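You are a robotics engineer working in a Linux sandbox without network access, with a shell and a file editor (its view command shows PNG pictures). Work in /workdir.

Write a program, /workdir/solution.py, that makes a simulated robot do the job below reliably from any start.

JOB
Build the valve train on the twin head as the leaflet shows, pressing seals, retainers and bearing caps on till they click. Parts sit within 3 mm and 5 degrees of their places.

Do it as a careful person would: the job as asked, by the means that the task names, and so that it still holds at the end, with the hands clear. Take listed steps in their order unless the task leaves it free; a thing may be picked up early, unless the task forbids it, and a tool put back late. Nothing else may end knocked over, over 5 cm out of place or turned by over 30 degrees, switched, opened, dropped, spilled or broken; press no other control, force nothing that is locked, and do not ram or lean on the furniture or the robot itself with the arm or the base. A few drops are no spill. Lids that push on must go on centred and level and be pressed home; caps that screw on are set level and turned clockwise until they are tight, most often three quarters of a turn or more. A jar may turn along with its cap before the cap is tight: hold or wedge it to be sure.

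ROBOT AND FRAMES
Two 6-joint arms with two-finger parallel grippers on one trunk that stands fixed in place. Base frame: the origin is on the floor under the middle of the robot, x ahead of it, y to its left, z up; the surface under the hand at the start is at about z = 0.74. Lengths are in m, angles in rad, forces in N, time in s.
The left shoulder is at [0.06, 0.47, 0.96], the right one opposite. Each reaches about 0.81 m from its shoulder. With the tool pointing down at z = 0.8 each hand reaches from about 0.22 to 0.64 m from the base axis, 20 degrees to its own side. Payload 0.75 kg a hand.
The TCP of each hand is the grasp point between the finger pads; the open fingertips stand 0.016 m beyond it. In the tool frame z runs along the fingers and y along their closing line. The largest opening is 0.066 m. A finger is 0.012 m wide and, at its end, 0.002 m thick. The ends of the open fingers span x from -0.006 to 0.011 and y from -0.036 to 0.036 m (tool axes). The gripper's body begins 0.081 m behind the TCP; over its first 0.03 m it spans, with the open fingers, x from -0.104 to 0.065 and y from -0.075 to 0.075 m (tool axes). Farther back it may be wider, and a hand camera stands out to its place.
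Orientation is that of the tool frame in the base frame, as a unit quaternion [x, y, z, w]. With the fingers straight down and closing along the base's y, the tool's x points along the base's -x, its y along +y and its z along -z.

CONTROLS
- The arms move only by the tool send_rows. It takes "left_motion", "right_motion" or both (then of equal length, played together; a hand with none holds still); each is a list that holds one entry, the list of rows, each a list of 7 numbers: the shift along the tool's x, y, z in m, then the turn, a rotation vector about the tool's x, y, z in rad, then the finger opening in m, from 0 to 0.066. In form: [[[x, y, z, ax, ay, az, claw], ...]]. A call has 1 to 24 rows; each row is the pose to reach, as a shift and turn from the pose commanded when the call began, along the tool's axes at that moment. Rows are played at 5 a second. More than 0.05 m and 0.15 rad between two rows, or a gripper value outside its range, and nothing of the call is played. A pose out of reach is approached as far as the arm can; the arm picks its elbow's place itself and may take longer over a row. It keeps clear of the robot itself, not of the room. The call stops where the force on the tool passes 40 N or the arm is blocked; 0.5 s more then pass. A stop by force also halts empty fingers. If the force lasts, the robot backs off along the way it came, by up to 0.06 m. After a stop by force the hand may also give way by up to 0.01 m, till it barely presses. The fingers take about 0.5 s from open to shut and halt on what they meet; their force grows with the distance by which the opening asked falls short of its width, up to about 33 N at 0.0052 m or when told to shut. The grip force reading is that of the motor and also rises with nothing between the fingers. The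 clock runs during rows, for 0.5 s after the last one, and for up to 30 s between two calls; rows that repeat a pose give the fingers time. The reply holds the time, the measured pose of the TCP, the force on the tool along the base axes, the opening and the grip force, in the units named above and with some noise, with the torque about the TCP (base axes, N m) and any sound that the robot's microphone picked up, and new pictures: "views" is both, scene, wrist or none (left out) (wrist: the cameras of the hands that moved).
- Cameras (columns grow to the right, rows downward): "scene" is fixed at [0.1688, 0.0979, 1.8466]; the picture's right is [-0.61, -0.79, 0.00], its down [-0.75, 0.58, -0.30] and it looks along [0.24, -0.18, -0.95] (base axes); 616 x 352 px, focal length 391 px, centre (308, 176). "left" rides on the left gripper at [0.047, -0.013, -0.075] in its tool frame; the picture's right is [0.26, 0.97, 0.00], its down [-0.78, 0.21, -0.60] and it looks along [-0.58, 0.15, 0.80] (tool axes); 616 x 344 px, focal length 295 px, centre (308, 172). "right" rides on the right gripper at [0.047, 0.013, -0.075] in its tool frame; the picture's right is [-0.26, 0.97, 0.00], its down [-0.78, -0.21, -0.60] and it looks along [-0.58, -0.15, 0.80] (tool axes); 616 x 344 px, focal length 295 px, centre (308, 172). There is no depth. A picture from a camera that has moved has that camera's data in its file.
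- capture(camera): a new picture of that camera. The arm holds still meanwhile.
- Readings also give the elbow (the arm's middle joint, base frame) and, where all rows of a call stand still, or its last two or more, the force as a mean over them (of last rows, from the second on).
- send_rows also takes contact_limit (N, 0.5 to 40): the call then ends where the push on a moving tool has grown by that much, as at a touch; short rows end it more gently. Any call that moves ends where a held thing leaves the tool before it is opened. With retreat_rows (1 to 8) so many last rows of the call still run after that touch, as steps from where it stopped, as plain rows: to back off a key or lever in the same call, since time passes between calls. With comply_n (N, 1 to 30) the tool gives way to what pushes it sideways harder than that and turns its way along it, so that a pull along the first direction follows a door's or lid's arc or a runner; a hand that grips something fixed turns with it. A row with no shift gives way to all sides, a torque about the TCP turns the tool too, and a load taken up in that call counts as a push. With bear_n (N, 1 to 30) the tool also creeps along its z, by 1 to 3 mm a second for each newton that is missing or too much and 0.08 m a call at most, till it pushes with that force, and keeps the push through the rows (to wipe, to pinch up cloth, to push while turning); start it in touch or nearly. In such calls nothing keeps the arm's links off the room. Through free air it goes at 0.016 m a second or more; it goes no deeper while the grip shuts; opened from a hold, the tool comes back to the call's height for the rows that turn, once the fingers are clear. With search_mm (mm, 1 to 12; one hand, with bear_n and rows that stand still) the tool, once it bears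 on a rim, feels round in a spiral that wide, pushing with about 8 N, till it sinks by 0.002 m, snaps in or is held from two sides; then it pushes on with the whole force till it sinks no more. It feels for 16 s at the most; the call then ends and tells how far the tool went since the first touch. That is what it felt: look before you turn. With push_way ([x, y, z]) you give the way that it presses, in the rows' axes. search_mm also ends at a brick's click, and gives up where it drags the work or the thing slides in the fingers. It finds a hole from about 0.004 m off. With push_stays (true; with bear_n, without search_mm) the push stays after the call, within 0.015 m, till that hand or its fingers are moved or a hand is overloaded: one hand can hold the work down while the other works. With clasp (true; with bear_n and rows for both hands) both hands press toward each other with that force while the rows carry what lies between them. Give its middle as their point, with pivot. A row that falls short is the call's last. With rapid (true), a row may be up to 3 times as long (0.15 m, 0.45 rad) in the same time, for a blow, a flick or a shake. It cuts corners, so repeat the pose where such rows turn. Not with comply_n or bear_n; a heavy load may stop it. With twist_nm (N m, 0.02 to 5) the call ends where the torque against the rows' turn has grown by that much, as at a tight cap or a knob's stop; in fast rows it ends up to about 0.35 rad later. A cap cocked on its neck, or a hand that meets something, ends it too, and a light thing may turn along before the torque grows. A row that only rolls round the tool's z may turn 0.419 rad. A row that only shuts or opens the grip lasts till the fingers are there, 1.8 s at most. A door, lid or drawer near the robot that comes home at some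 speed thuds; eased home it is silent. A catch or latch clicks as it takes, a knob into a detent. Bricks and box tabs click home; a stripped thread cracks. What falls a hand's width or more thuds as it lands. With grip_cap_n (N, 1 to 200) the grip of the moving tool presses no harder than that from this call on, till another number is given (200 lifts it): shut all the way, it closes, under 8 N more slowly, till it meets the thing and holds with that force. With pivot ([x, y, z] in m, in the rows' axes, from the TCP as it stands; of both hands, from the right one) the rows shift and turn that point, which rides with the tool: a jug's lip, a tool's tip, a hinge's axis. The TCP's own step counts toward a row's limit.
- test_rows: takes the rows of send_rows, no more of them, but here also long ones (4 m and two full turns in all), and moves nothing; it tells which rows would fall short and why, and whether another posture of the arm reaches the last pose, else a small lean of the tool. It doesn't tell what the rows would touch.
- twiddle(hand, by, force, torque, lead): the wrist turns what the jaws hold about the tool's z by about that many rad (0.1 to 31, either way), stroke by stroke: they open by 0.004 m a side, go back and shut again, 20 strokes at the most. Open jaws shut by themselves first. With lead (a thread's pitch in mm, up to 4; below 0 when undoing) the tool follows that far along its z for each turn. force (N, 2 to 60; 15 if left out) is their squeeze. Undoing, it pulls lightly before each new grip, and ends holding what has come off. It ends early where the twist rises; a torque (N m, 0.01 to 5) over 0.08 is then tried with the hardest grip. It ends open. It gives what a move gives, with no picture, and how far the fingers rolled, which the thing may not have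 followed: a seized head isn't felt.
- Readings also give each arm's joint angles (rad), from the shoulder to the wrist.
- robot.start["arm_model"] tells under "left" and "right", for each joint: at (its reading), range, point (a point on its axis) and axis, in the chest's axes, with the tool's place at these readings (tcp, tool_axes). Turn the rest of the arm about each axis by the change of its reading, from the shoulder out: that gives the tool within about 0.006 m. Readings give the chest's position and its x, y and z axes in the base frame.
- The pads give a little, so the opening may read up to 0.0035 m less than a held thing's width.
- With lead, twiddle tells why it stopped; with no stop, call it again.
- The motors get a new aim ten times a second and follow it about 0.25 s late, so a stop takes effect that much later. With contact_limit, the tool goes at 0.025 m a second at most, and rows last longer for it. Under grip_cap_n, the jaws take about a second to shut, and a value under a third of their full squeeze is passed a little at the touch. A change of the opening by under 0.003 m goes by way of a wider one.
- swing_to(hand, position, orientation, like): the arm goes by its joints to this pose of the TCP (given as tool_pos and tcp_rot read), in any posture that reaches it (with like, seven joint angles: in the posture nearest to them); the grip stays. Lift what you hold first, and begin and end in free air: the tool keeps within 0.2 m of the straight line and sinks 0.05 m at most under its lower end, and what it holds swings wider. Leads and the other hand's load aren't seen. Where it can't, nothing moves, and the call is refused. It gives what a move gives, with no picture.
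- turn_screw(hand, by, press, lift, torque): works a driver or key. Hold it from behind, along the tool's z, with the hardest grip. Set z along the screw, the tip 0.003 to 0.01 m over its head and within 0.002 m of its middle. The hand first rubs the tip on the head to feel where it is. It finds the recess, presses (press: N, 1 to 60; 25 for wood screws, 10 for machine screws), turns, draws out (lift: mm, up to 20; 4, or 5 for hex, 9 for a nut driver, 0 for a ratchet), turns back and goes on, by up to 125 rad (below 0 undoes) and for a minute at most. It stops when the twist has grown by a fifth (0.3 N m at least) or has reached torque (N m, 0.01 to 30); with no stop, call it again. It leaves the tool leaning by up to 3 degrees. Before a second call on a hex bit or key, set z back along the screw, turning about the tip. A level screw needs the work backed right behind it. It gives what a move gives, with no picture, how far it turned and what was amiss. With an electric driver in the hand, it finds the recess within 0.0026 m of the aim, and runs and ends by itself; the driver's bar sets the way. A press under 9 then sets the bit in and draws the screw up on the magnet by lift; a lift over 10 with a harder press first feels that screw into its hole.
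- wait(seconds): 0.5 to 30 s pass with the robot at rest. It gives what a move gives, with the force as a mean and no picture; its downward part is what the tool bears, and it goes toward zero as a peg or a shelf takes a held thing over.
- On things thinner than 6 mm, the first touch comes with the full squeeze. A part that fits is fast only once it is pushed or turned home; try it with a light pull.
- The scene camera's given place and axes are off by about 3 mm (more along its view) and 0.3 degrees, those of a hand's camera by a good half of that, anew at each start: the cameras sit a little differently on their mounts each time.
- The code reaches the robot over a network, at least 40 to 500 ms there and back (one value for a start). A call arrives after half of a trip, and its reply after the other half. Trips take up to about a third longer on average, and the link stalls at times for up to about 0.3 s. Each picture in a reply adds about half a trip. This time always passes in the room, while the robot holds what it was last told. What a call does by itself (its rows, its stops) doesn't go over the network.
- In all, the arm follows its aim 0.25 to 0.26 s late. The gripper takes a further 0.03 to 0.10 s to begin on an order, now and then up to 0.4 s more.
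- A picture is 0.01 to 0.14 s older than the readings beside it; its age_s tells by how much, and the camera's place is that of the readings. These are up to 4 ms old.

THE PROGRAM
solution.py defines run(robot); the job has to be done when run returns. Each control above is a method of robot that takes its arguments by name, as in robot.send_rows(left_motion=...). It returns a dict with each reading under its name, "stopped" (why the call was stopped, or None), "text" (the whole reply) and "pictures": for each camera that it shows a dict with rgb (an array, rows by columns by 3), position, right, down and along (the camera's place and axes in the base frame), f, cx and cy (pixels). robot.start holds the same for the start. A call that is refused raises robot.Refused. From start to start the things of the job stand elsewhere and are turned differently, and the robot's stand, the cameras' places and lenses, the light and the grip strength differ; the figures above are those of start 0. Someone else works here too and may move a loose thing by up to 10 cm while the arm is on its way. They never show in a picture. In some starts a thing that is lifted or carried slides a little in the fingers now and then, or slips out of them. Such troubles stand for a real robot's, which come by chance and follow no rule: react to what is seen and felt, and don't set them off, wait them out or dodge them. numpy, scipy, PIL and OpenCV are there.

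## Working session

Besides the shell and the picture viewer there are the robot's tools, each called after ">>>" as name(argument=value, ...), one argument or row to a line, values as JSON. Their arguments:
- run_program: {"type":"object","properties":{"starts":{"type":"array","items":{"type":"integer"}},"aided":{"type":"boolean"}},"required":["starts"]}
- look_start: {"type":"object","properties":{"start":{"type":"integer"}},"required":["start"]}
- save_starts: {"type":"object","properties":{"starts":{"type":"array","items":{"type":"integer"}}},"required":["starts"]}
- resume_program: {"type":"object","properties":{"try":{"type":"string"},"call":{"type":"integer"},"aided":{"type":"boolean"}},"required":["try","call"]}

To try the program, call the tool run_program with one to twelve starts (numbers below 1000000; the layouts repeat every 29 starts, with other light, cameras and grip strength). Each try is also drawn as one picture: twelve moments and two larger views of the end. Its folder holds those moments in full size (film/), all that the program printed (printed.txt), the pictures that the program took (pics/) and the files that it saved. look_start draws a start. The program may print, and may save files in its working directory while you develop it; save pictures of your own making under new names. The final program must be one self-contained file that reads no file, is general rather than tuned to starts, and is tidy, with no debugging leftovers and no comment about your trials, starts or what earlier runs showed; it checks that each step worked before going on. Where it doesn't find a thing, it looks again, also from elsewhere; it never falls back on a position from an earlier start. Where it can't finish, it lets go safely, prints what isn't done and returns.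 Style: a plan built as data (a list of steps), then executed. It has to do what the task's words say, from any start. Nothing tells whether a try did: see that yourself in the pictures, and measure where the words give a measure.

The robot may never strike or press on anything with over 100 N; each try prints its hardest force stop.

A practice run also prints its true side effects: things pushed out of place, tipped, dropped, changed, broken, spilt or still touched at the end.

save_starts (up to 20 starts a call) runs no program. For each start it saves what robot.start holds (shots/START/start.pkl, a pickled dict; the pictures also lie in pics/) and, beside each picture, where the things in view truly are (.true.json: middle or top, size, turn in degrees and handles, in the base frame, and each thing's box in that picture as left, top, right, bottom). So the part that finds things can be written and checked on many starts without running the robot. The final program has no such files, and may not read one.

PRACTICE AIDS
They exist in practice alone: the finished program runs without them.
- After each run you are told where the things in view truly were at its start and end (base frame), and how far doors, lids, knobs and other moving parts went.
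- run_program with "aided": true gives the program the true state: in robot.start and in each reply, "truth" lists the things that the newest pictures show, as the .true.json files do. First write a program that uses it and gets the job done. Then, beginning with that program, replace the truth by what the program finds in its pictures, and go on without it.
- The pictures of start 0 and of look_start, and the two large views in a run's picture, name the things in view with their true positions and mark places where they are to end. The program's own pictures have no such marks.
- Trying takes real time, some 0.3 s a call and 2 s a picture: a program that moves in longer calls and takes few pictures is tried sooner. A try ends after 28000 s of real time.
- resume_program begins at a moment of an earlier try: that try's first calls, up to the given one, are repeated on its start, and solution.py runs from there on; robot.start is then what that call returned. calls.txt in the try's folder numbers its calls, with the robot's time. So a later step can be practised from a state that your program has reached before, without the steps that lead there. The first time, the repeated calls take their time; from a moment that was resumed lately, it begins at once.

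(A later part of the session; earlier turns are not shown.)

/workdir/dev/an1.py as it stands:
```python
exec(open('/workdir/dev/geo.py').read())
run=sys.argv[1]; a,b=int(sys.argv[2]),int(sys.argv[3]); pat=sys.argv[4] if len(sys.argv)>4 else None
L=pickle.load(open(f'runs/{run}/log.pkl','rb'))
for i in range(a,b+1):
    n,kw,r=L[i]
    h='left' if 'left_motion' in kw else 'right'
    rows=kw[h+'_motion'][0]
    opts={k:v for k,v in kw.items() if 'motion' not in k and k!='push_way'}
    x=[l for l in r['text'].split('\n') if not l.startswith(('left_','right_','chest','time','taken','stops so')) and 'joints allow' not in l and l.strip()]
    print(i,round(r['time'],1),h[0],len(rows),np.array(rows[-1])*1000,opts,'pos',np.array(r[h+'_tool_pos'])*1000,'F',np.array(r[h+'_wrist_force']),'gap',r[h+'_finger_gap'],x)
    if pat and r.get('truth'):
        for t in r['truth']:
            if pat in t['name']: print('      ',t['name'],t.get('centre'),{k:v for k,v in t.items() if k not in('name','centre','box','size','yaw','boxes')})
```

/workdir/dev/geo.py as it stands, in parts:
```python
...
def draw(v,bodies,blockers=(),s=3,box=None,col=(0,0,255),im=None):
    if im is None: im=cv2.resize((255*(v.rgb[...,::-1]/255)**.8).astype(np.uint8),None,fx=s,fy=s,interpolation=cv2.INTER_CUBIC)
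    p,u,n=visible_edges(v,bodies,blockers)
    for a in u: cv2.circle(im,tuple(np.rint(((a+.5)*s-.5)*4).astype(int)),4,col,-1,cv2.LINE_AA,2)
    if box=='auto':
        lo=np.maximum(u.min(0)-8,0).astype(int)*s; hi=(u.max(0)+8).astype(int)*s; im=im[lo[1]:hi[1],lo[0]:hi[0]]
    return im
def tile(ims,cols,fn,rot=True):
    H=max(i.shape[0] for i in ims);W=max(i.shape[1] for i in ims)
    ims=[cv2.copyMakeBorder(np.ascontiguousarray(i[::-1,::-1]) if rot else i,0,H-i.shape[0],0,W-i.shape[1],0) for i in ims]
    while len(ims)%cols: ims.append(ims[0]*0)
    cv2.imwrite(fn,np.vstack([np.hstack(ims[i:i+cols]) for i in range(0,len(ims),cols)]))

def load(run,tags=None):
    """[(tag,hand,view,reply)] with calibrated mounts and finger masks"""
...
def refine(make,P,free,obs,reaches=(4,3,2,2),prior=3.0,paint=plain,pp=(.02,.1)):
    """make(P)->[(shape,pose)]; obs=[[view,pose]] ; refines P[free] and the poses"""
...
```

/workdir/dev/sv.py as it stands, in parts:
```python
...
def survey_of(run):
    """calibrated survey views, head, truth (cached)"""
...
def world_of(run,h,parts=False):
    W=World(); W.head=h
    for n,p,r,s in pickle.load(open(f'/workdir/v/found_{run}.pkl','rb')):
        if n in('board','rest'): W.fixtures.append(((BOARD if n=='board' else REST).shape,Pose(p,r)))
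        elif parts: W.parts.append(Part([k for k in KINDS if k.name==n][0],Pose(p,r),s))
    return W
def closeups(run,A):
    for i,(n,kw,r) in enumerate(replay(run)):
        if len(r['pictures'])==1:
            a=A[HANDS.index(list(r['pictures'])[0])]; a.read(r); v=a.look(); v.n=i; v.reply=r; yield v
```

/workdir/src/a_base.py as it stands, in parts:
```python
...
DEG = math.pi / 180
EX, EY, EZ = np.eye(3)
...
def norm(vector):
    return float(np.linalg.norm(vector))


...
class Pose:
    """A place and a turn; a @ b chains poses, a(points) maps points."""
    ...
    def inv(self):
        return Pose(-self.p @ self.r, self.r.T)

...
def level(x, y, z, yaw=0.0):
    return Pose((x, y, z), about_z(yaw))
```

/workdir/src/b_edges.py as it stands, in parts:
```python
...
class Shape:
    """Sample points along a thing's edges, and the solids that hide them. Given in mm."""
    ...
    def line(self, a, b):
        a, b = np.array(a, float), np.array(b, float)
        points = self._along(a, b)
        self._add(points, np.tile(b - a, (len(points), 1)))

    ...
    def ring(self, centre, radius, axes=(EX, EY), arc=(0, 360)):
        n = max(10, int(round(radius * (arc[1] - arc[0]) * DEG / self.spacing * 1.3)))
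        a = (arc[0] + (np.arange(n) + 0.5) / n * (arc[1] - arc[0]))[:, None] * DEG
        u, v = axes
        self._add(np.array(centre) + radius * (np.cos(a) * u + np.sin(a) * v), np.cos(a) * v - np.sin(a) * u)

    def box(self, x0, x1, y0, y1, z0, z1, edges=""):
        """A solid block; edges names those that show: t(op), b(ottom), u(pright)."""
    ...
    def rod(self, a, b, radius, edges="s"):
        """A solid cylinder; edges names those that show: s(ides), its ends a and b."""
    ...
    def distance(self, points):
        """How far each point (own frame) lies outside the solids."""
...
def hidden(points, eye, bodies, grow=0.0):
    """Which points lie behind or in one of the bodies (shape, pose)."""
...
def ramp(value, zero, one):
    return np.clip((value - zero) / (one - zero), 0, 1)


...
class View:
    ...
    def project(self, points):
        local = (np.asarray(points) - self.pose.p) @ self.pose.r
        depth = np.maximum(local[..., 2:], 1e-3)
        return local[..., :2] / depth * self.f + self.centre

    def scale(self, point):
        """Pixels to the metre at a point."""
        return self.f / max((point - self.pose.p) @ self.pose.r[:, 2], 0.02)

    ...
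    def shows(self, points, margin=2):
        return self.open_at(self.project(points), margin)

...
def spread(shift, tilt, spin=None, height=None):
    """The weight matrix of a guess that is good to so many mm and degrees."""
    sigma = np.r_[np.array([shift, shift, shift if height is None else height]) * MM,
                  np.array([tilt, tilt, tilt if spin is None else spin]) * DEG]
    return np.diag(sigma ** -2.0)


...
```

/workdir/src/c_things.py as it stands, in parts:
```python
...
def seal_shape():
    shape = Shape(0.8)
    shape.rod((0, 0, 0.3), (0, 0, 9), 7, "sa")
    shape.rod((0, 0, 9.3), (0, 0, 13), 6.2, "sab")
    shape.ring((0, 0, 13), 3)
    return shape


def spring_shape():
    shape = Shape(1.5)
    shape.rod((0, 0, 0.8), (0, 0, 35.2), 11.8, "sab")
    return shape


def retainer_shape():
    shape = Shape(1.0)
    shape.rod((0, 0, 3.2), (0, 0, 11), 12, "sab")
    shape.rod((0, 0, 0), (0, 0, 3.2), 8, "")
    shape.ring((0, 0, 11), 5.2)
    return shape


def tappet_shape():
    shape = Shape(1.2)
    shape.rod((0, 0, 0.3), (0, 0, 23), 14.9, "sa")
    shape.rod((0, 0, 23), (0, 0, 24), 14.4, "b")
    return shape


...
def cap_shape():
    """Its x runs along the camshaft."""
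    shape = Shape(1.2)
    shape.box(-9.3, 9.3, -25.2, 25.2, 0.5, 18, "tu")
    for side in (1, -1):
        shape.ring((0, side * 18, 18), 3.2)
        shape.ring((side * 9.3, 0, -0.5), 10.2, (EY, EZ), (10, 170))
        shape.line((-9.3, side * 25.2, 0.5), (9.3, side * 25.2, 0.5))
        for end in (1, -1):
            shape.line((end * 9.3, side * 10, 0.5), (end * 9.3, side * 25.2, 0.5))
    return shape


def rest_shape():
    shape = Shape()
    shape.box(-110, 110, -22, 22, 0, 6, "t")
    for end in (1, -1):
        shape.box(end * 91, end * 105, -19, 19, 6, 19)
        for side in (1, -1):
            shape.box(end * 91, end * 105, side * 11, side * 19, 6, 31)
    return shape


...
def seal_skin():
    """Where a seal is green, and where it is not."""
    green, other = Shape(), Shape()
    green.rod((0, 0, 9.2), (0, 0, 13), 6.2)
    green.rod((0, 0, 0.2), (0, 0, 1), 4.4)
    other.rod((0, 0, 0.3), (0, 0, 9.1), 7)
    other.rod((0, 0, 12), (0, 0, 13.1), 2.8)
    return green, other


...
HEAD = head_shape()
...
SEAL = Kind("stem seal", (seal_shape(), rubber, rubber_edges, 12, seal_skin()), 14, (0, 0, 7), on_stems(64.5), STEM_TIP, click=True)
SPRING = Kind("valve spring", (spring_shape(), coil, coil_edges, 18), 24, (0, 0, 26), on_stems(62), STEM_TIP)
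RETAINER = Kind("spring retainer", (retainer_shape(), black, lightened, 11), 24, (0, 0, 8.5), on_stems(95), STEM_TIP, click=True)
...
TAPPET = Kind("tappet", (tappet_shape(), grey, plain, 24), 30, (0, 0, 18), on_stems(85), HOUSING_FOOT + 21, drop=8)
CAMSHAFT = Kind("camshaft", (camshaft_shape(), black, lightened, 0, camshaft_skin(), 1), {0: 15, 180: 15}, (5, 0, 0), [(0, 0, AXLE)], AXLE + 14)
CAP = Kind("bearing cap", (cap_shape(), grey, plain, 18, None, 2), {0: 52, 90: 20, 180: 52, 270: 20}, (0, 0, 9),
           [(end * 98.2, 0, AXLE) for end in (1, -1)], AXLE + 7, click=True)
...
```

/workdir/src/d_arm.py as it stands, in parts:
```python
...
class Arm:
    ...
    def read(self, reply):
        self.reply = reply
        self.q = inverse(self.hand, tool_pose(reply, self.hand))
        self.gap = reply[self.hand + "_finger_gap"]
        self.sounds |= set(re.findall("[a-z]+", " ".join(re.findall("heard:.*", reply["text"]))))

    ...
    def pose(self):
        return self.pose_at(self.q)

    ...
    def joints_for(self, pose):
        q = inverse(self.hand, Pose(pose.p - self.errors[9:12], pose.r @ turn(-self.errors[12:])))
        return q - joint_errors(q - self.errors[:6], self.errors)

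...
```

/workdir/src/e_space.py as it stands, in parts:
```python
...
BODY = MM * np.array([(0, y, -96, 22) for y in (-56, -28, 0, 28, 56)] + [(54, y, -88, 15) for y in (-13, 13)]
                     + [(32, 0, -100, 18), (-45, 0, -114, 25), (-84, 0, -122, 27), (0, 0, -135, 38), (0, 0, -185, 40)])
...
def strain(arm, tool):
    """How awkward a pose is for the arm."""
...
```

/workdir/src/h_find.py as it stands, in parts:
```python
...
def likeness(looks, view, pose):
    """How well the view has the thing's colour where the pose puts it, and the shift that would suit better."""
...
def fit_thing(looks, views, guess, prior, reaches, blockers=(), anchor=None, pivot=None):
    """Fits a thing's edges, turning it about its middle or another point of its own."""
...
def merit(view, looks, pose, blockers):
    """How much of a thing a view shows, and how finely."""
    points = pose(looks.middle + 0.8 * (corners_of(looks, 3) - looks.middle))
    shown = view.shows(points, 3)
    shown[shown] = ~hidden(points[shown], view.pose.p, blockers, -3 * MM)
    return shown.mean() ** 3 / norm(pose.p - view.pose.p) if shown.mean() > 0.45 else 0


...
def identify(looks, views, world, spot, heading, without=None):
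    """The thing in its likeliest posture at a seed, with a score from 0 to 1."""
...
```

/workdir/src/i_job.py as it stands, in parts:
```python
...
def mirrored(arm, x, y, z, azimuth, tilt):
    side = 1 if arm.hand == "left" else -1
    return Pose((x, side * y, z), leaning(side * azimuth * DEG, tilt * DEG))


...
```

```bash
cd /workdir; cat > dev/t9.py <<'E'
exec(open('/workdir/dev/sv.py').read())
OBS=pickle.load(open('v/obs.pkl','rb')); VV={}
for run in ('009_start0','009_start19'):
    V,h,T,A=survey_of(run)
    for v in closeups(run,A): VV[run,v.n]=v; v.reply=None
def obs(k): return [[VV[o[0],o[1]],Pose(o[2],o[3])] for o in OBS[k.name] if o[3][2,2]>.998 and o[4]>.45]
def G(P): return type('g',(),P)
def seal(P):
    g=G(P); s=Shape(.8); s.rod((0,0,g.z0),(0,0,g.z1),7,'sab'); s.rod((0,0,g.z2),(0,0,13),g.r,'sab'); s.ring((0,0,13),g.h); return [(s,Pose())]
def spring(P):
    g=G(P); s=Shape(1.5); s.rod((0,0,g.z0),(0,0,g.z1),g.R,'sab'); return [(s,Pose())]
def ret(P):
    g=G(P); s=Shape(1); s.rod((0,0,g.z0),(0,0,11),12,'sab'); s.ring((0,0,11),g.h); s.ring((0,0,g.z2),g.h2); return [(s,Pose())]
def tap(P):
    g=G(P); s=Shape(1); s.rod((0,0,g.z0),(0,0,g.z1),15,'sa'); s.rod((0,0,g.z1),(0,0,24),g.r,'b');  return [(s,Pose())]
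def cap(P):
    g=G(P); s=Shape(1.2); s.box(-g.x,g.x,-g.y,g.y,g.z0,g.z1,'u'); s.box(-g.xt,g.xt,-g.yt,g.yt,g.z1,18,'t')
    for k in (1,-1):
        s.ring((0,k*18,18),g.h); s.ring((k*g.x,0,g.za),g.a,(EY,EZ),(10,170)); s.line((-g.x,k*g.y,g.z0),(g.x,k*g.y,g.z0)); s.line((k*g.x,-g.y,g.z1),(k*g.x,g.y,g.z1));s.line((-g.x,k*g.y,g.z1),(g.x,k*g.y,g.z1))
        for j in (1,-1): s.line((k*g.x,j*10,g.z0),(k*g.x,j*g.y,g.z0))
    return [(s,Pose())]
ims=[]
def go(k,make,P,free,O,pick):
    P=refine(make,P,free,O,paint=k.edges,pp=(.003,.015),prior=1.5)
    for i in pick:
        v,p=O[i]; u=v.project(p(k.middle)); r=int(v.scale(p.p)*norm(k.size)*.6); s=max(2,int(330/r/2)+1)
        im=draw(v,[(a,p@b) for a,b in make(P)],s=s); im=cv2.getRectSubPix(im,(2*r*s,2*r*s),tuple((u+.5)*s)); ims.append(cv2.resize(im,(330,330),interpolation=cv2.INTER_AREA))
go(SEAL,seal,dict(z0=.3,z1=9,z2=9.4,r=6.2,h=3),['z0','z1','z2','r','h'],obs(SEAL),[0,1,7,9])
go(SPRING,spring,dict(z0=.8,z1=35.2,R=11.8),['z0','z1'],obs(SPRING),[0,1,9])
go(RETAINER,ret,dict(z0=3.2,h=5.2,h2=3.2,z2=9),['z0','h','h2','z2'],obs(RETAINER),[3,4,6])
go(TAPPET,tap,dict(z0=.3,z1=23,r=14.2),['z0','z1','r'],obs(TAPPET),[1,2,3])
O=obs(CAP); v=VV['009_start0',322]; O.append([v,fit_thing(CAP,[v],O[0][1],spread(2,.3),(6,4,3)).pose])
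go(CAP,cap,dict(x=9.3,y=25.2,xt=8,yt=24.5,z0=.5,z1=16.5,h=3.2,za=-.5,a=10.2),['x','y','xt','yt','z0','z1','h','za','a'],O,[0,1,2,3,3])
tile(ims,6,'v/a.png')
E
python dev/t9.py
```

```text
z0=0.24(0.13) z1=9.92(0.06) z2=9.40(1.50) r=6.44(0.02) h=2.95(0.02) hit 0.7
z0=0.03(0.65) z1=35.62(0.64) hit 0.65
z0=3.52(0.06) h=5.21(0.02) h2=3.20(1.50) z2=9.00(1.50) hit 0.84
z0=0.72(0.11) z1=23.00(1.50) r=14.28(0.04) hit 0.83
x=8.84(0.03) y=24.85(0.06) xt=8.81(0.03) yt=24.70(0.06) z0=-0.37(0.14) z1=18.04(0.06) h=3.52(0.03) za=-2.81(0.24) a=10.47(0.15) hit 0.79
```

View /workdir/v/a.png

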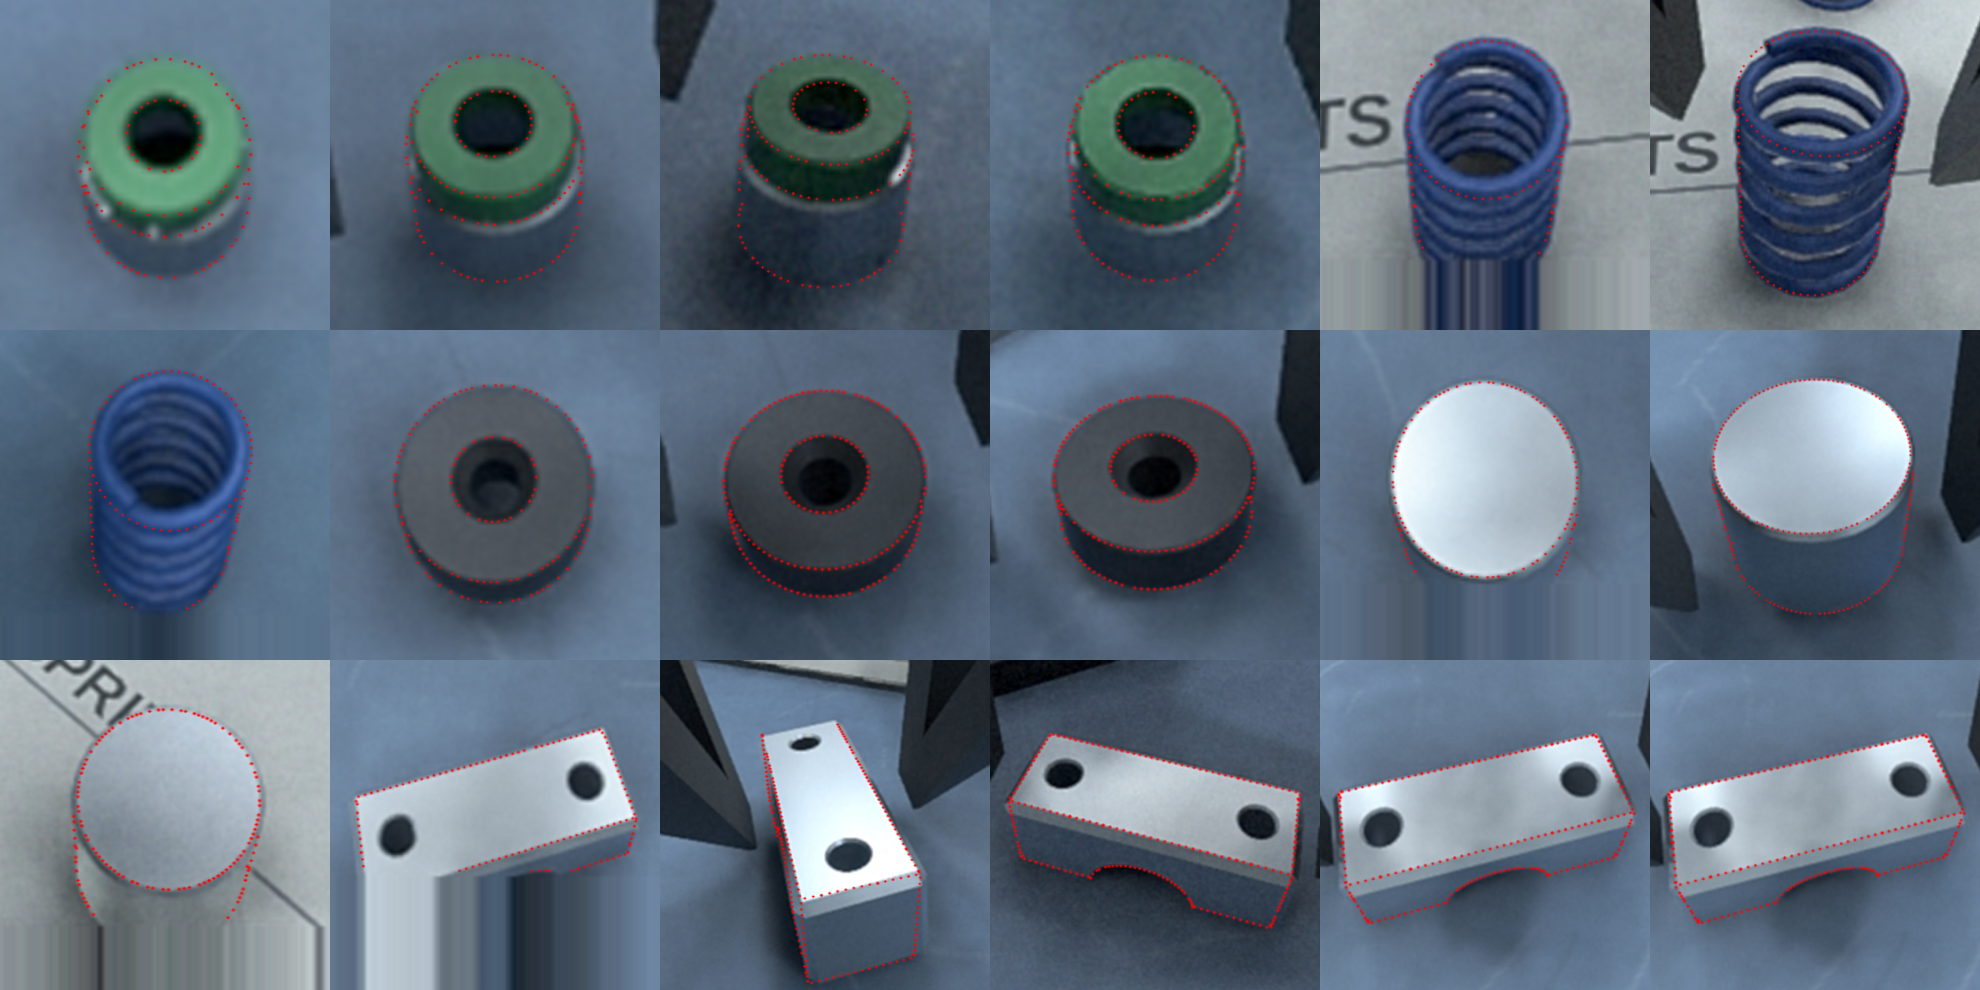

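```bash
cd /workdir; python - <<'E'
s=open('src/c_things.py').read()
s=s.replace('''    shape.rod((0, 0, 0.3), (0, 0, 9), 7, "sa")
    shape.rod((0, 0, 9.3), (0, 0, 13), 6.2, "sab")
    shape.ring((0, 0, 13), 3)
''','''    shape.rod((0, 0, 0.2), (0, 0, 9), 7, "sa")
    shape.rod((0, 0, 9.5), (0, 0, 13), 6.4, "sab")
    shape.ring((0, 0, 13), 3)
    shape.ring((0, 0, 0), 4.9)
''').replace("(0, 0, 0.8), (0, 0, 35.2), 11.8","(0, 0, 0.4), (0, 0, 35.6), 11.8").replace("(0, 0, 3.2), (0, 0, 11), 12","(0, 0, 3.5), (0, 0, 11), 12").replace("(0, 0, 0), (0, 0, 3.2), 8","(0, 0, 0), (0, 0, 3.5), 8")
s=s.replace('''(0, 0, 0.3), (0, 0, 23), 14.9, "sa")
    shape.rod((0, 0, 23), (0, 0, 24), 14.4, "b")''','''(0, 0, 0.6), (0, 0, 23), 15, "sa")
    shape.rod((0, 0, 23), (0, 0, 24), 14.3, "b")''').replace("green.rod((0, 0, 9.2), (0, 0, 13), 6.2)","green.rod((0, 0, 9.2), (0, 0, 13), 6.4)")
a=s.index('    shape.box(-9.3, 9.3'); b=s.index('def rest_shape')
s=s[:a]+'''    shape.box(-8.8, 8.8, -24.8, 24.8, 16.7, 18, "t")
    shape.box(-10, 10, -26, 26, 0, 16.7)
    for side in (1, -1):
        shape.ring((0, side * 18, 18), 3.5)
        shape.ring((side * 10, 0, -2), 10.3, (EY, EZ), (20, 160))
        shape.line((-10, side * 26, 0.3), (10, side * 26, 0.3))
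        for end in (1, -1):
            shape.line((end * 10, side * 10, 0.3), (end * 10, side * 26, 0.3))
            shape.line((end * 10, side * 26, 0), (end * 10, side * 26, 16.7))
    return shape


'''+s[b:]
open('src/c_things.py','w').write(s)
s=open('dev/t9.py').read()
a=s.index('def cap(P)'); b=s.index('ims=[]'); c=s.index('go(SEAL')
s=s[:a]+'''def cap(P):
    g=G(P); s=Shape(1.2); s.box(-g.x,g.x,-g.y,g.y,0,16.7,''); s.box(-g.xt,g.xt,-g.yt,g.yt,16.7,18,'t')
    for k in (1,-1):
        s.ring((0,k*g.p,18),g.h); s.ring((k*g.x,0,g.za),g.a,(EY,EZ),(20,160)); s.line((-g.x,k*g.y,g.z0),(g.x,k*g.y,g.z0))
        for j in (1,-1): s.line((k*g.x,j*10,g.z0),(k*g.x,j*g.y,g.z0)); s.line((k*g.x,j*g.y,0),(k*g.x,j*g.y,16.7))
    return [(s,Pose())]
'''+s[b:c]+'''O=obs(CAP); v=VV['009_start0',322]; O.append([v,fit_thing(CAP,[v],O[0][1],spread(2,.3),(6,4,3)).pose])
for o in O: o[1]=fit_thing(CAP,[o[0]],o[1],spread(2,.3),(4,3,2)).pose
go(CAP,cap,dict(x=10,y=26,xt=8.8,yt=24.8,z0=.3,h=3.5,za=-2,a=10.3,p=18),['x','y','xt','yt','z0','h','za','a'],O,[1,2,3])
def show(run,k,i=0,spot=None):
    V,h,T,A=survey_of(run); W=world_of(run,h,True); P=[p for p in W.parts if p.kind is k]; p=P[i] if spot is None else identify(k,V,world_of(run,h),np.array(spot[:3]),spot[3]*DEG)
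    v=max(V,key=lambda v:merit(v,k,p.pose,[(HEAD,h)])); u=v.project(p.middle); r=int(v.scale(p.pose.p)*norm(k.size)*(.55 if k.large else 1)); s=max(2,int(330/r/2)+1)
    im=draw(v,[(k.shape,p.pose)],s=s); im=cv2.getRectSubPix(im,(2*r*s,2*r*s),tuple((u+.5)*s)); im=cv2.resize(im,(330,330),interpolation=cv2.INTER_AREA)[::-1,::-1].copy()
    cv2.putText(im,f'{run[9:]} {p.score:.2f} L{likeness(k,v,p.pose)[0]:.2f}',(4,14),0,.5,(0,255,255),1); ims.append(im[::-1,::-1])
show('008_start23',CAMSHAFT,spot=(.526,-.338,.76,103)); show('012_start17',CAMSHAFT); show('012_start22',CAMSHAFT); show('012_start13',CAMSHAFT); show('012_start21',SEAL,2); show('012_start21',SEAL,3); show('008_start23',CAP,1); show('012_start9',CAP,0);show('008_start19',RETAINER,3)
tile(ims,6,'v/a.png')
'''
open('dev/t9.py','w').write(s)
E
python dev/t9.py; grep -h "bearing cap" shots/{9,13,23}/pics/*.true.json | head; python - <<'E'
import json,glob
for s in (9,13,23):
    o=set()
    for f in glob.glob(f'/workdir/shots/{s}/pics/*.true.json'):
        d=json.load(open(f)); d=d if isinstance(d,list) else list(d.values())[0]
        o|={tuple(t['centre']) for t in d if 'cap' in t['name']}
    print(s,o)
E
```

```text
x=9.83(0.05) y=24.88(0.08) xt=8.53(0.03) yt=24.68(0.05) z0=0.28(0.13) h=3.47(0.02) za=-0.98(0.38) a=10.11(0.29) hit 0.88Traceback (most recent call last):
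  File "<stdin>", line 6, in <module>
TypeError: 'float' object is not iterable
```

View /workdir/v/a.png

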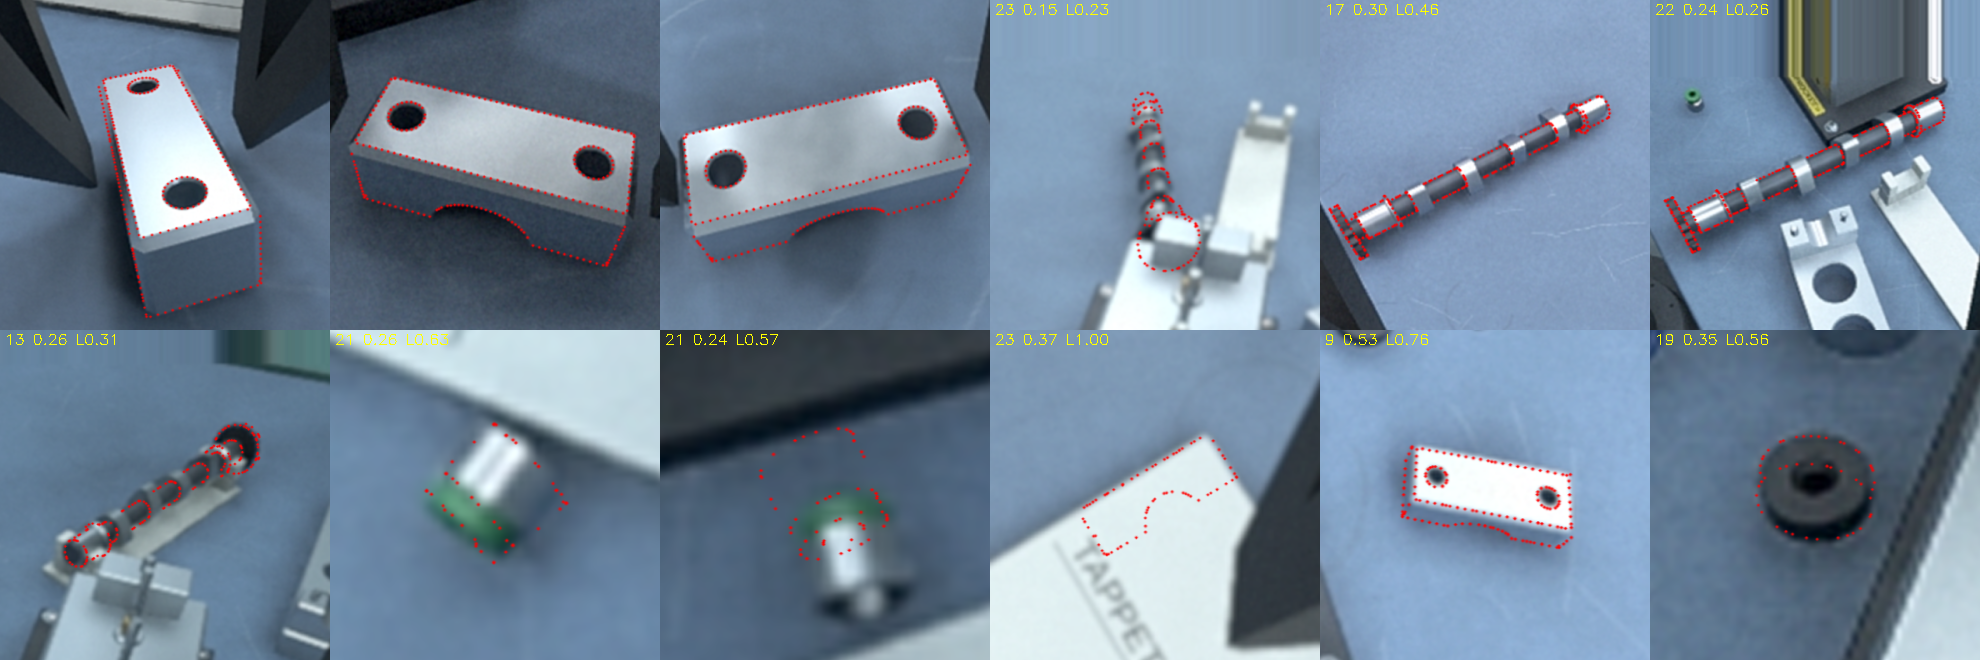

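```bash
cd /workdir; head -c 600 shots/9/pics/000_scene.true.json; grep -n "json" dev/layouts.py | head
```

```text
{"time_s": 0.0, "things": [{"name": "blue valve spring", "centre": [0.474, 0.389, 0.758], "size": [0.024, 0.024, 0.036], "yaw": -33.0, "tilt": 0, "foot_top_z": [0.74, 0.776], "box": [213, 281, 225, 299]}, {"name": "bucket tappet", "centre": [0.426, 0.21, 0.758], "size": [0.03, 0.03, 0.024], "yaw": -168.0, "tilt": 0, "foot_top_z": [0.746, 0.77], "box": [264, 235, 276, 250]}, {"name": "blue valve spring", "centre": [0.284, 0.32, 0.752], "size": [0.024, 0.024, 0.036], "yaw": 82.0, "tilt": 90, "foot_top_z": [0.74, 0.764], "box": [299, 286, 317, 301]}, {"name": "bucket tappet", "centre": [0.615, -01:import json,numpy as np,pickle
5:        d=json.load(open(f'/workdir/shots/{i}/pics/000_{c}.true.json')); d=d if isinstance(d,list) else d.get('things',d)
```

```bash
cd /workdir; sed -i 's/shape.box(-8.8, 8.8, -24.8, 24.8, 16.7, 18, "t")/shape.box(-8.55, 8.55, -24.65, 24.65, 16.7, 18, "t")/; s/shape.box(-10, 10, -26, 26, 0, 16.7)/shape.box(-9.9, 9.9, -25, 25, 0, 16.7)/; s/(side \* 10, 0, -2), 10.3/(side * 9.9, 0, -1), 10.1/; s/(-10, side \* 26, 0.3), (10, side \* 26, 0.3)/(-9.9, side * 25, 0.3), (9.9, side * 25, 0.3)/; s/(end \* 10, side \* 10, 0.3), (end \* 10, side \* 26, 0.3)/(end * 9.9, side * 10, 0.3), (end * 9.9, side * 25, 0.3)/; s/(end \* 10, side \* 26, 0), (end \* 10, side \* 26, 16.7)/(end * 9.9, side * 25, 0), (end * 9.9, side * 25, 16.7)/' src/c_things.py; grep shut runs/009_start0/notes.txt | awk '{print $4}' | tr '\n' ' '; cat > dev/survey2.py <<'E'
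exec(open('/workdir/dev/sv.py').read())
V,h,T,A=survey_of('012_start17'); v=V[0]; arm=A[0]; arm.errors*=0
x,y=np.meshgrid(np.arange(.21,.72,.02),np.arange(-.04,.63,.02),indexing='ij'); P=np.dstack([x,y,x*0+.755]).reshape(-1,3)
keep=~((P[:,0]>.69)&(P[:,1]<.2)); P=P[keep]
heads=[level(.42,0,.74,-np.pi/2),level(.46,.1,.74,-np.pi/2),level(.39,.05,.74,-np.pi/2)]
onhead=np.array([HEAD.distance(hd.inv(P))<.02 for hd in heads])
off=np.array([[0,0,0],[1,0,0],[-1,0,0],[0,1,0],[0,-1,0]])*.024
C=[];Q=[];J=[]
for X in np.arange(.25,.61,.05):
 for Y in np.arange(.15,.66,.05):
  for Z in (.95,1.0,1.05):
   for az in range(-135,91,15):
    for t in (-37,-25,-12,0):
        p=mirrored(arm,X,Y,Z,az,t)
        if strain(arm,p)>1.6: continue
        b=p(BODY[:,:3])
        if (b[:,1]-BODY[:,3]).min()<.07 or (b[:,0]+BODY[:,3]).max()>.68: continue
        v.pose=p@arm.mount; d=np.linalg.norm(P-v.pose.p,axis=1); cs=(v.pose.p[2]-P[:,2])/d
        q=v.shows(P[:,None]+off,4).all(1)*ramp(d,.46,.33)*ramp(cs,.55,.8)
        if q.sum()<45: continue
        C.append((X,Y,Z,az,t)); J.append(arm.joints_for(p)); ok=np.ones((3,len(P)),bool)
        for i,hd in enumerate(heads): ok[i,q>0]=~hidden(P[q>0],v.pose.p,[(HEAD,hd)])
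        Q.append((q*ok).astype(np.float16).ravel())
Q=np.array(Q,np.float32); wgt=(~onhead).ravel()*np.tile(np.where(P[:,1]<.08,.5,1),3); print(len(C))
def val(S): return ((1-np.exp(-2*S))*wgt).sum(-1)/wgt.sum()
fixed=[(0.40, 0.25, 0.98, -75, 0), (0.50, 0.20, 0.98, -90, 0), (0.45, 0.20, 0.98, -120, -12),(0.50, 0.20, 0.98, -135, -12)]
base=0
for f in fixed:
    v.pose=mirrored(arm,*f)@arm.mount; d=np.linalg.norm(P-v.pose.p,axis=1); cs=(v.pose.p[2]-P[:,2])/d
    q=v.shows(P[:,None]+off,4).all(1)*ramp(d,.46,.33)*ramp(cs,.55,.8); base=base+np.array([q*~hidden(P,v.pose.p,[(HEAD,hd)]) for hd in heads]).ravel()
for n in (6,8):
    sel=[]
    for it in range(4*n):
        if len(sel)==n: sel.pop(0)
        sel.append(int(val(base+Q[sel].sum(0)+Q).argmax()))
    S=base+Q[sel].sum(0); print(n,val(S),(S[wgt>0]<.3).mean(),[(tuple(np.round(C[i],2).tolist()),J[i].round(1).tolist()) for i in sel])
M=np.full(x.size,np.nan); M[keep]=S[:len(P)]
for r in M.reshape(x.shape)[::-2]: print(''.join(' ' if np.isnan(a) else str(min(int(a*3),9)) for a in r[::-1]))
E
time python dev/survey2.py
```

```text
13.1 13.1 13.3 13.1 22.8 22.3 5.5 22.3 22.8 22.3 23.0 22.8 52.0 28.8 28.8 28.8 28.8 15.4 51.1 19.3 51.1 11357
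6 0.9177135012151916 0.03660637381567614 [((0.35, 0.5, 1.0, -15.0, -37.0), [-0.0, 0.2, 1.7, 0.2, 1.9, 0.3]), ((0.25, 0.35, 1.0, -60.0, -37.0), [-0.7, -0.0, 1.9, 0.2, 1.8, 0.3]), ((0.6, 0.5, 1.0, -90.0, -37.0), [-0.2, 0.8, 0.8, 0.6, 1.7, 1.5]), ((0.25, 0.25, 0.95, -90.0, -12.0), [-0.9, -0.0, 2.0, 0.1, 1.3, 0.6]), ((0.45, 0.55, 0.95, -105.0, -25.0), [-0.0, 0.1, 1.9, 0.5, 1.1, 1.6]), ((0.6, 0.35, 1.0, -105.0, -37.0), [-0.4, 0.8, 0.6, 0.7, 1.8, 1.5])]
8 0.9500869880466452 0.029285099052540915 [((0.5, 0.4, 0.95, 30.0, -12.0), [-0.1, 0.5, 1.3, -0.1, 1.5, -0.6]), ((0.25, 0.45, 1.0, -75.0, -37.0), [-0.6, -0.3, 2.2, 0.4, 1.7, 0.7]), ((0.6, 0.45, 1.0, -90.0, -37.0), [-0.3, 0.8, 0.6, 0.6, 1.8, 1.4]), ((0.25, 0.25, 1.0, -105.0, -25.0), [-1.1, -0.0, 1.9, 0.3, 1.6, 0.7]), ((0.45, 0.55, 0.95, -105.0, -25.0), [-0.0, 0.1, 1.9, 0.5, 1.1, 1.6]), ((0.5, 0.3, 0.95, -15.0, -25.0), [-0.4, 0.8, 0.8, -0.0, 2.0, -0.1]), ((0.25, 0.55, 0.95, -105.0, -25.0), [-0.0, -0.6, 2.5, 0.5, 1.1, 1.6]), ((0.35, 0.15, 1.0, 90.0, -37.0), [-0.6, 0.0, 1.9, -0.7, 0.9, -1.9])]
233344434453444442241             
4455564555555555533255465332221100
3567755555555666664555877444311000
4677555555555577798336888964221100
3589666658889779975556999765421100
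4467599866658895886368999996776321
5558665899998664444799899998765432
6766978889977786699899999900000000
8955476685554455742588899900000000
8665262258887669448558859998765410
7566555555587687758555857987665330
7555555555555575795555577756544310
4555555555555575686555544422333211
real	0m48.636s
user	0m39.353s
sys	0m9.343s
```

```bash
cd /workdir; python dev/an1.py 009_start0 208 208 retainer | cut -c1-150 | tail -4; grep -E "\] (head|hold)" runs/009_start0/notes.txt | awk 'NR%4==1||NR%4==2' | sed 's/^\[[0-9]* [0-9]*s\]//' | tr -s ' ' | paste - - | head -20; cat dev/t_plan.py; cat dev/layouts.py | head -12
```

```text
208 341.5 r 2 [-20.36  -1.49 -38.43   4.17 -14.91   0.64  30.  ] {} pos [ 476.2 -113.8  859.5] F [-0.5  0.2 -3.7] gap 0.0301 []
       spring retainer [0.475, -0.029, 0.841] {'tilt': 0, 'foot_top_z': [0.835, 0.846]}
       spring retainer [0.475, -0.113, 0.841] {'tilt': 0, 'foot_top_z': [0.835, 0.846]}
       spring retainer [0.475, 0.013, 0.841] {'tilt': 0, 'foot_top_z': [0.835, 0.846]}
 hold 0.63 62.21 [-0.4 0.2 0. 0.3 0.6 -0. ]	 head 0.75 431.99 [-0.7 -0.3 -0.4 -0.3 0.2 0. ]
 hold 0.75 76.33 [-0.7 0.1 -0.9 0.1 0.1 -0. ]	 head 0.69 408.12 [-0.7 -0.3 -0.6 -0.3 0.4 -0.1]
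 hold 0.22 20.54 [-0.1 -0.4 1.7 -0.3 6.2 0.1]	 head 0.79 347.06 [ 0. -0.2 -0.1 0.3 0.2 0.1]
 hold 0.67 73.95 [ 3.5 -0. -2.3 -0.2 0.3 0.1]	 head 0.71 409.55 [ 0.2 -0. 0.4 0.2 0.1 0.2]
 hold 0.65 59.61 [-1. 0.4 -2.9 -0.4 2.8 0.1]	 head 0.66 492.9 [ 0.4 -0.1 0.1 0.2 -0. 0. ]
 hold 0.69 64.53 [-0.5 0.3 0.5 -0.5 2.2 0.2]	 head 0.67 331.47 [-0.2 -0.3 0.1 0.3 0.1 0. ]
 hold 0.5 49.2 [-1.4 0.2 -0.2 -0.4 4.1 0.3]	 head 0.67 204.93 [-0.1 -0.1 0.4 0.2 0.1 0.2]
 hold 0.79 98.43 [-0.7 -0.2 1. 0.1 0.9 -0. ]	 head 0.7 235.36 [-0.8 -0.2 -0.7 -0.2 0.4 -0.1]
 hold 0.94 114.1 [-0.7 -0.2 1. 0.5 0.4 -0.1]	 head 0.75 246.75 [-1.1 -0.9 -0. -0.3 0.6 -0.1]
 hold 0.83 103.57 [ 0.1 0.3 -0.5 1. -0.1 -0.2]	 head 0.75 288.14 [ 0. -0.5 0. 0.3 -0. -0. ]
 hold 0.94 115.48 [-0.1 -0.3 0.9 0.2 -0.4 -0.1]	 head 0.68 389.63 [-0.4 0.5 -0.8 -0.2 0.5 0.1]
 hold 0.62 221.45 [-0.1 -0.3 0.4 1. 0.8 0.3]	 head 0.0 0 [0. 0. 0. 0. 0. 0.]
 hold 0.8 93.28 [-0.2 -0.1 0.6 -0.1 -0.4 0. ]	 head 0.7 324.67 [-0.6 -0.8 0.1 -0.2 -0. -0.2]
 hold 0.89 108.57 [-0.1 0.1 -0.5 0.2 -0. -0. ]	 head 0.65 286.69 [-0.1 -0.2 -0.5 -0. -0.1 -0.1]
 hold 0.83 104.17 [ 0.4 0.2 -0.2 -0. -0.5 0. ]	 head 0.5 282.99 [-0.1 -0.4 0.6 0.3 0.2 0.3]
 hold 0.85 102.97 [ 0.2 0.1 -0.4 0.2 -0.2 -0.1]	 head 0.36 144.8 [ 0.5 -0.8 -0.9 -0.2 0.2 -0.5]
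 hold 0.41 73.19 [-0.3 0.3 0.9 0.1 1.2 0.3]	 head 0.7 209.04 [-1.4 -1.3 -0.3 0. 0.1 0. ]
 hold 0.6 116.68 [-0.2 -0.3 -0.3 0. -1.6 -0.1]	 head 0.56 502.89 [-0.9 -2.2 0.2 -0.1 -0.1 0. ]
 hold 0.71 135.88 [-0.2 0.2 0.3 -0.4 -0.4 0.1]	 head 0.59 483.66 [ 0. -0. 0.1 0.2 -0.3 0.1]
exec(open('/workdir/dev/geo.py').read())
R=Fake('008_start0'); job=Job(R); job.survey(); T=truth_parts(R.truth,job.world); print([t for t in T if 'board' in t['name'] or 'rest' in t['name']],[sum(p.kind is k for p in job.world.parts) for k in KINDS])
W=job.world
for kind in KINDS:
    for _ in range(10):
        seats=[s for s in kind.seats if (kind,s) not in W.seated]; parts=[p for p in W.parts if p.kind is kind]
        if not seats or not parts: break
        t=time.process_time(); m=Planner(job.arms,W).next_move(parts,seats)
        if m is None: print('none',kind.name); break
        print(kind.name,m.arm.hand,round(m.cost,1),round(m.grip.tilt/DEG),m.source.p[:2],round((m.source@m.grip.tool).yaw/DEG+180),'->',m.seat.p[0] if m.seat else m.target.p[:2],round((m.target@m.grip.tool).yaw/DEG+180),round(time.process_time()-t,2))
        if m.seat: W.parts.remove(m.part); W.seated.append((kind,m.seat))
        else: m.part.pose=m.target
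import json,numpy as np,pickle
def things(i):
    T=[]
    for c in ('scene','left','right'):
        d=json.load(open(f'/workdir/shots/{i}/pics/000_{c}.true.json')); d=d if isinstance(d,list) else d.get('things',d)
        for t in d:
            if 'centre' in t and not any(t['name']==u['name'] and np.linalg.norm(np.subtract(t['centre'],u['centre']))<.003 for u in T): T.append(t)
    return T
if __name__=='__main__':
    exec(open('/workdir/dev/m_head.py').read().split("if __name__")[0])
    P,_=pickle.load(open('/workdir/dev/headobs.pkl','rb'))
    for i in range(29):
```

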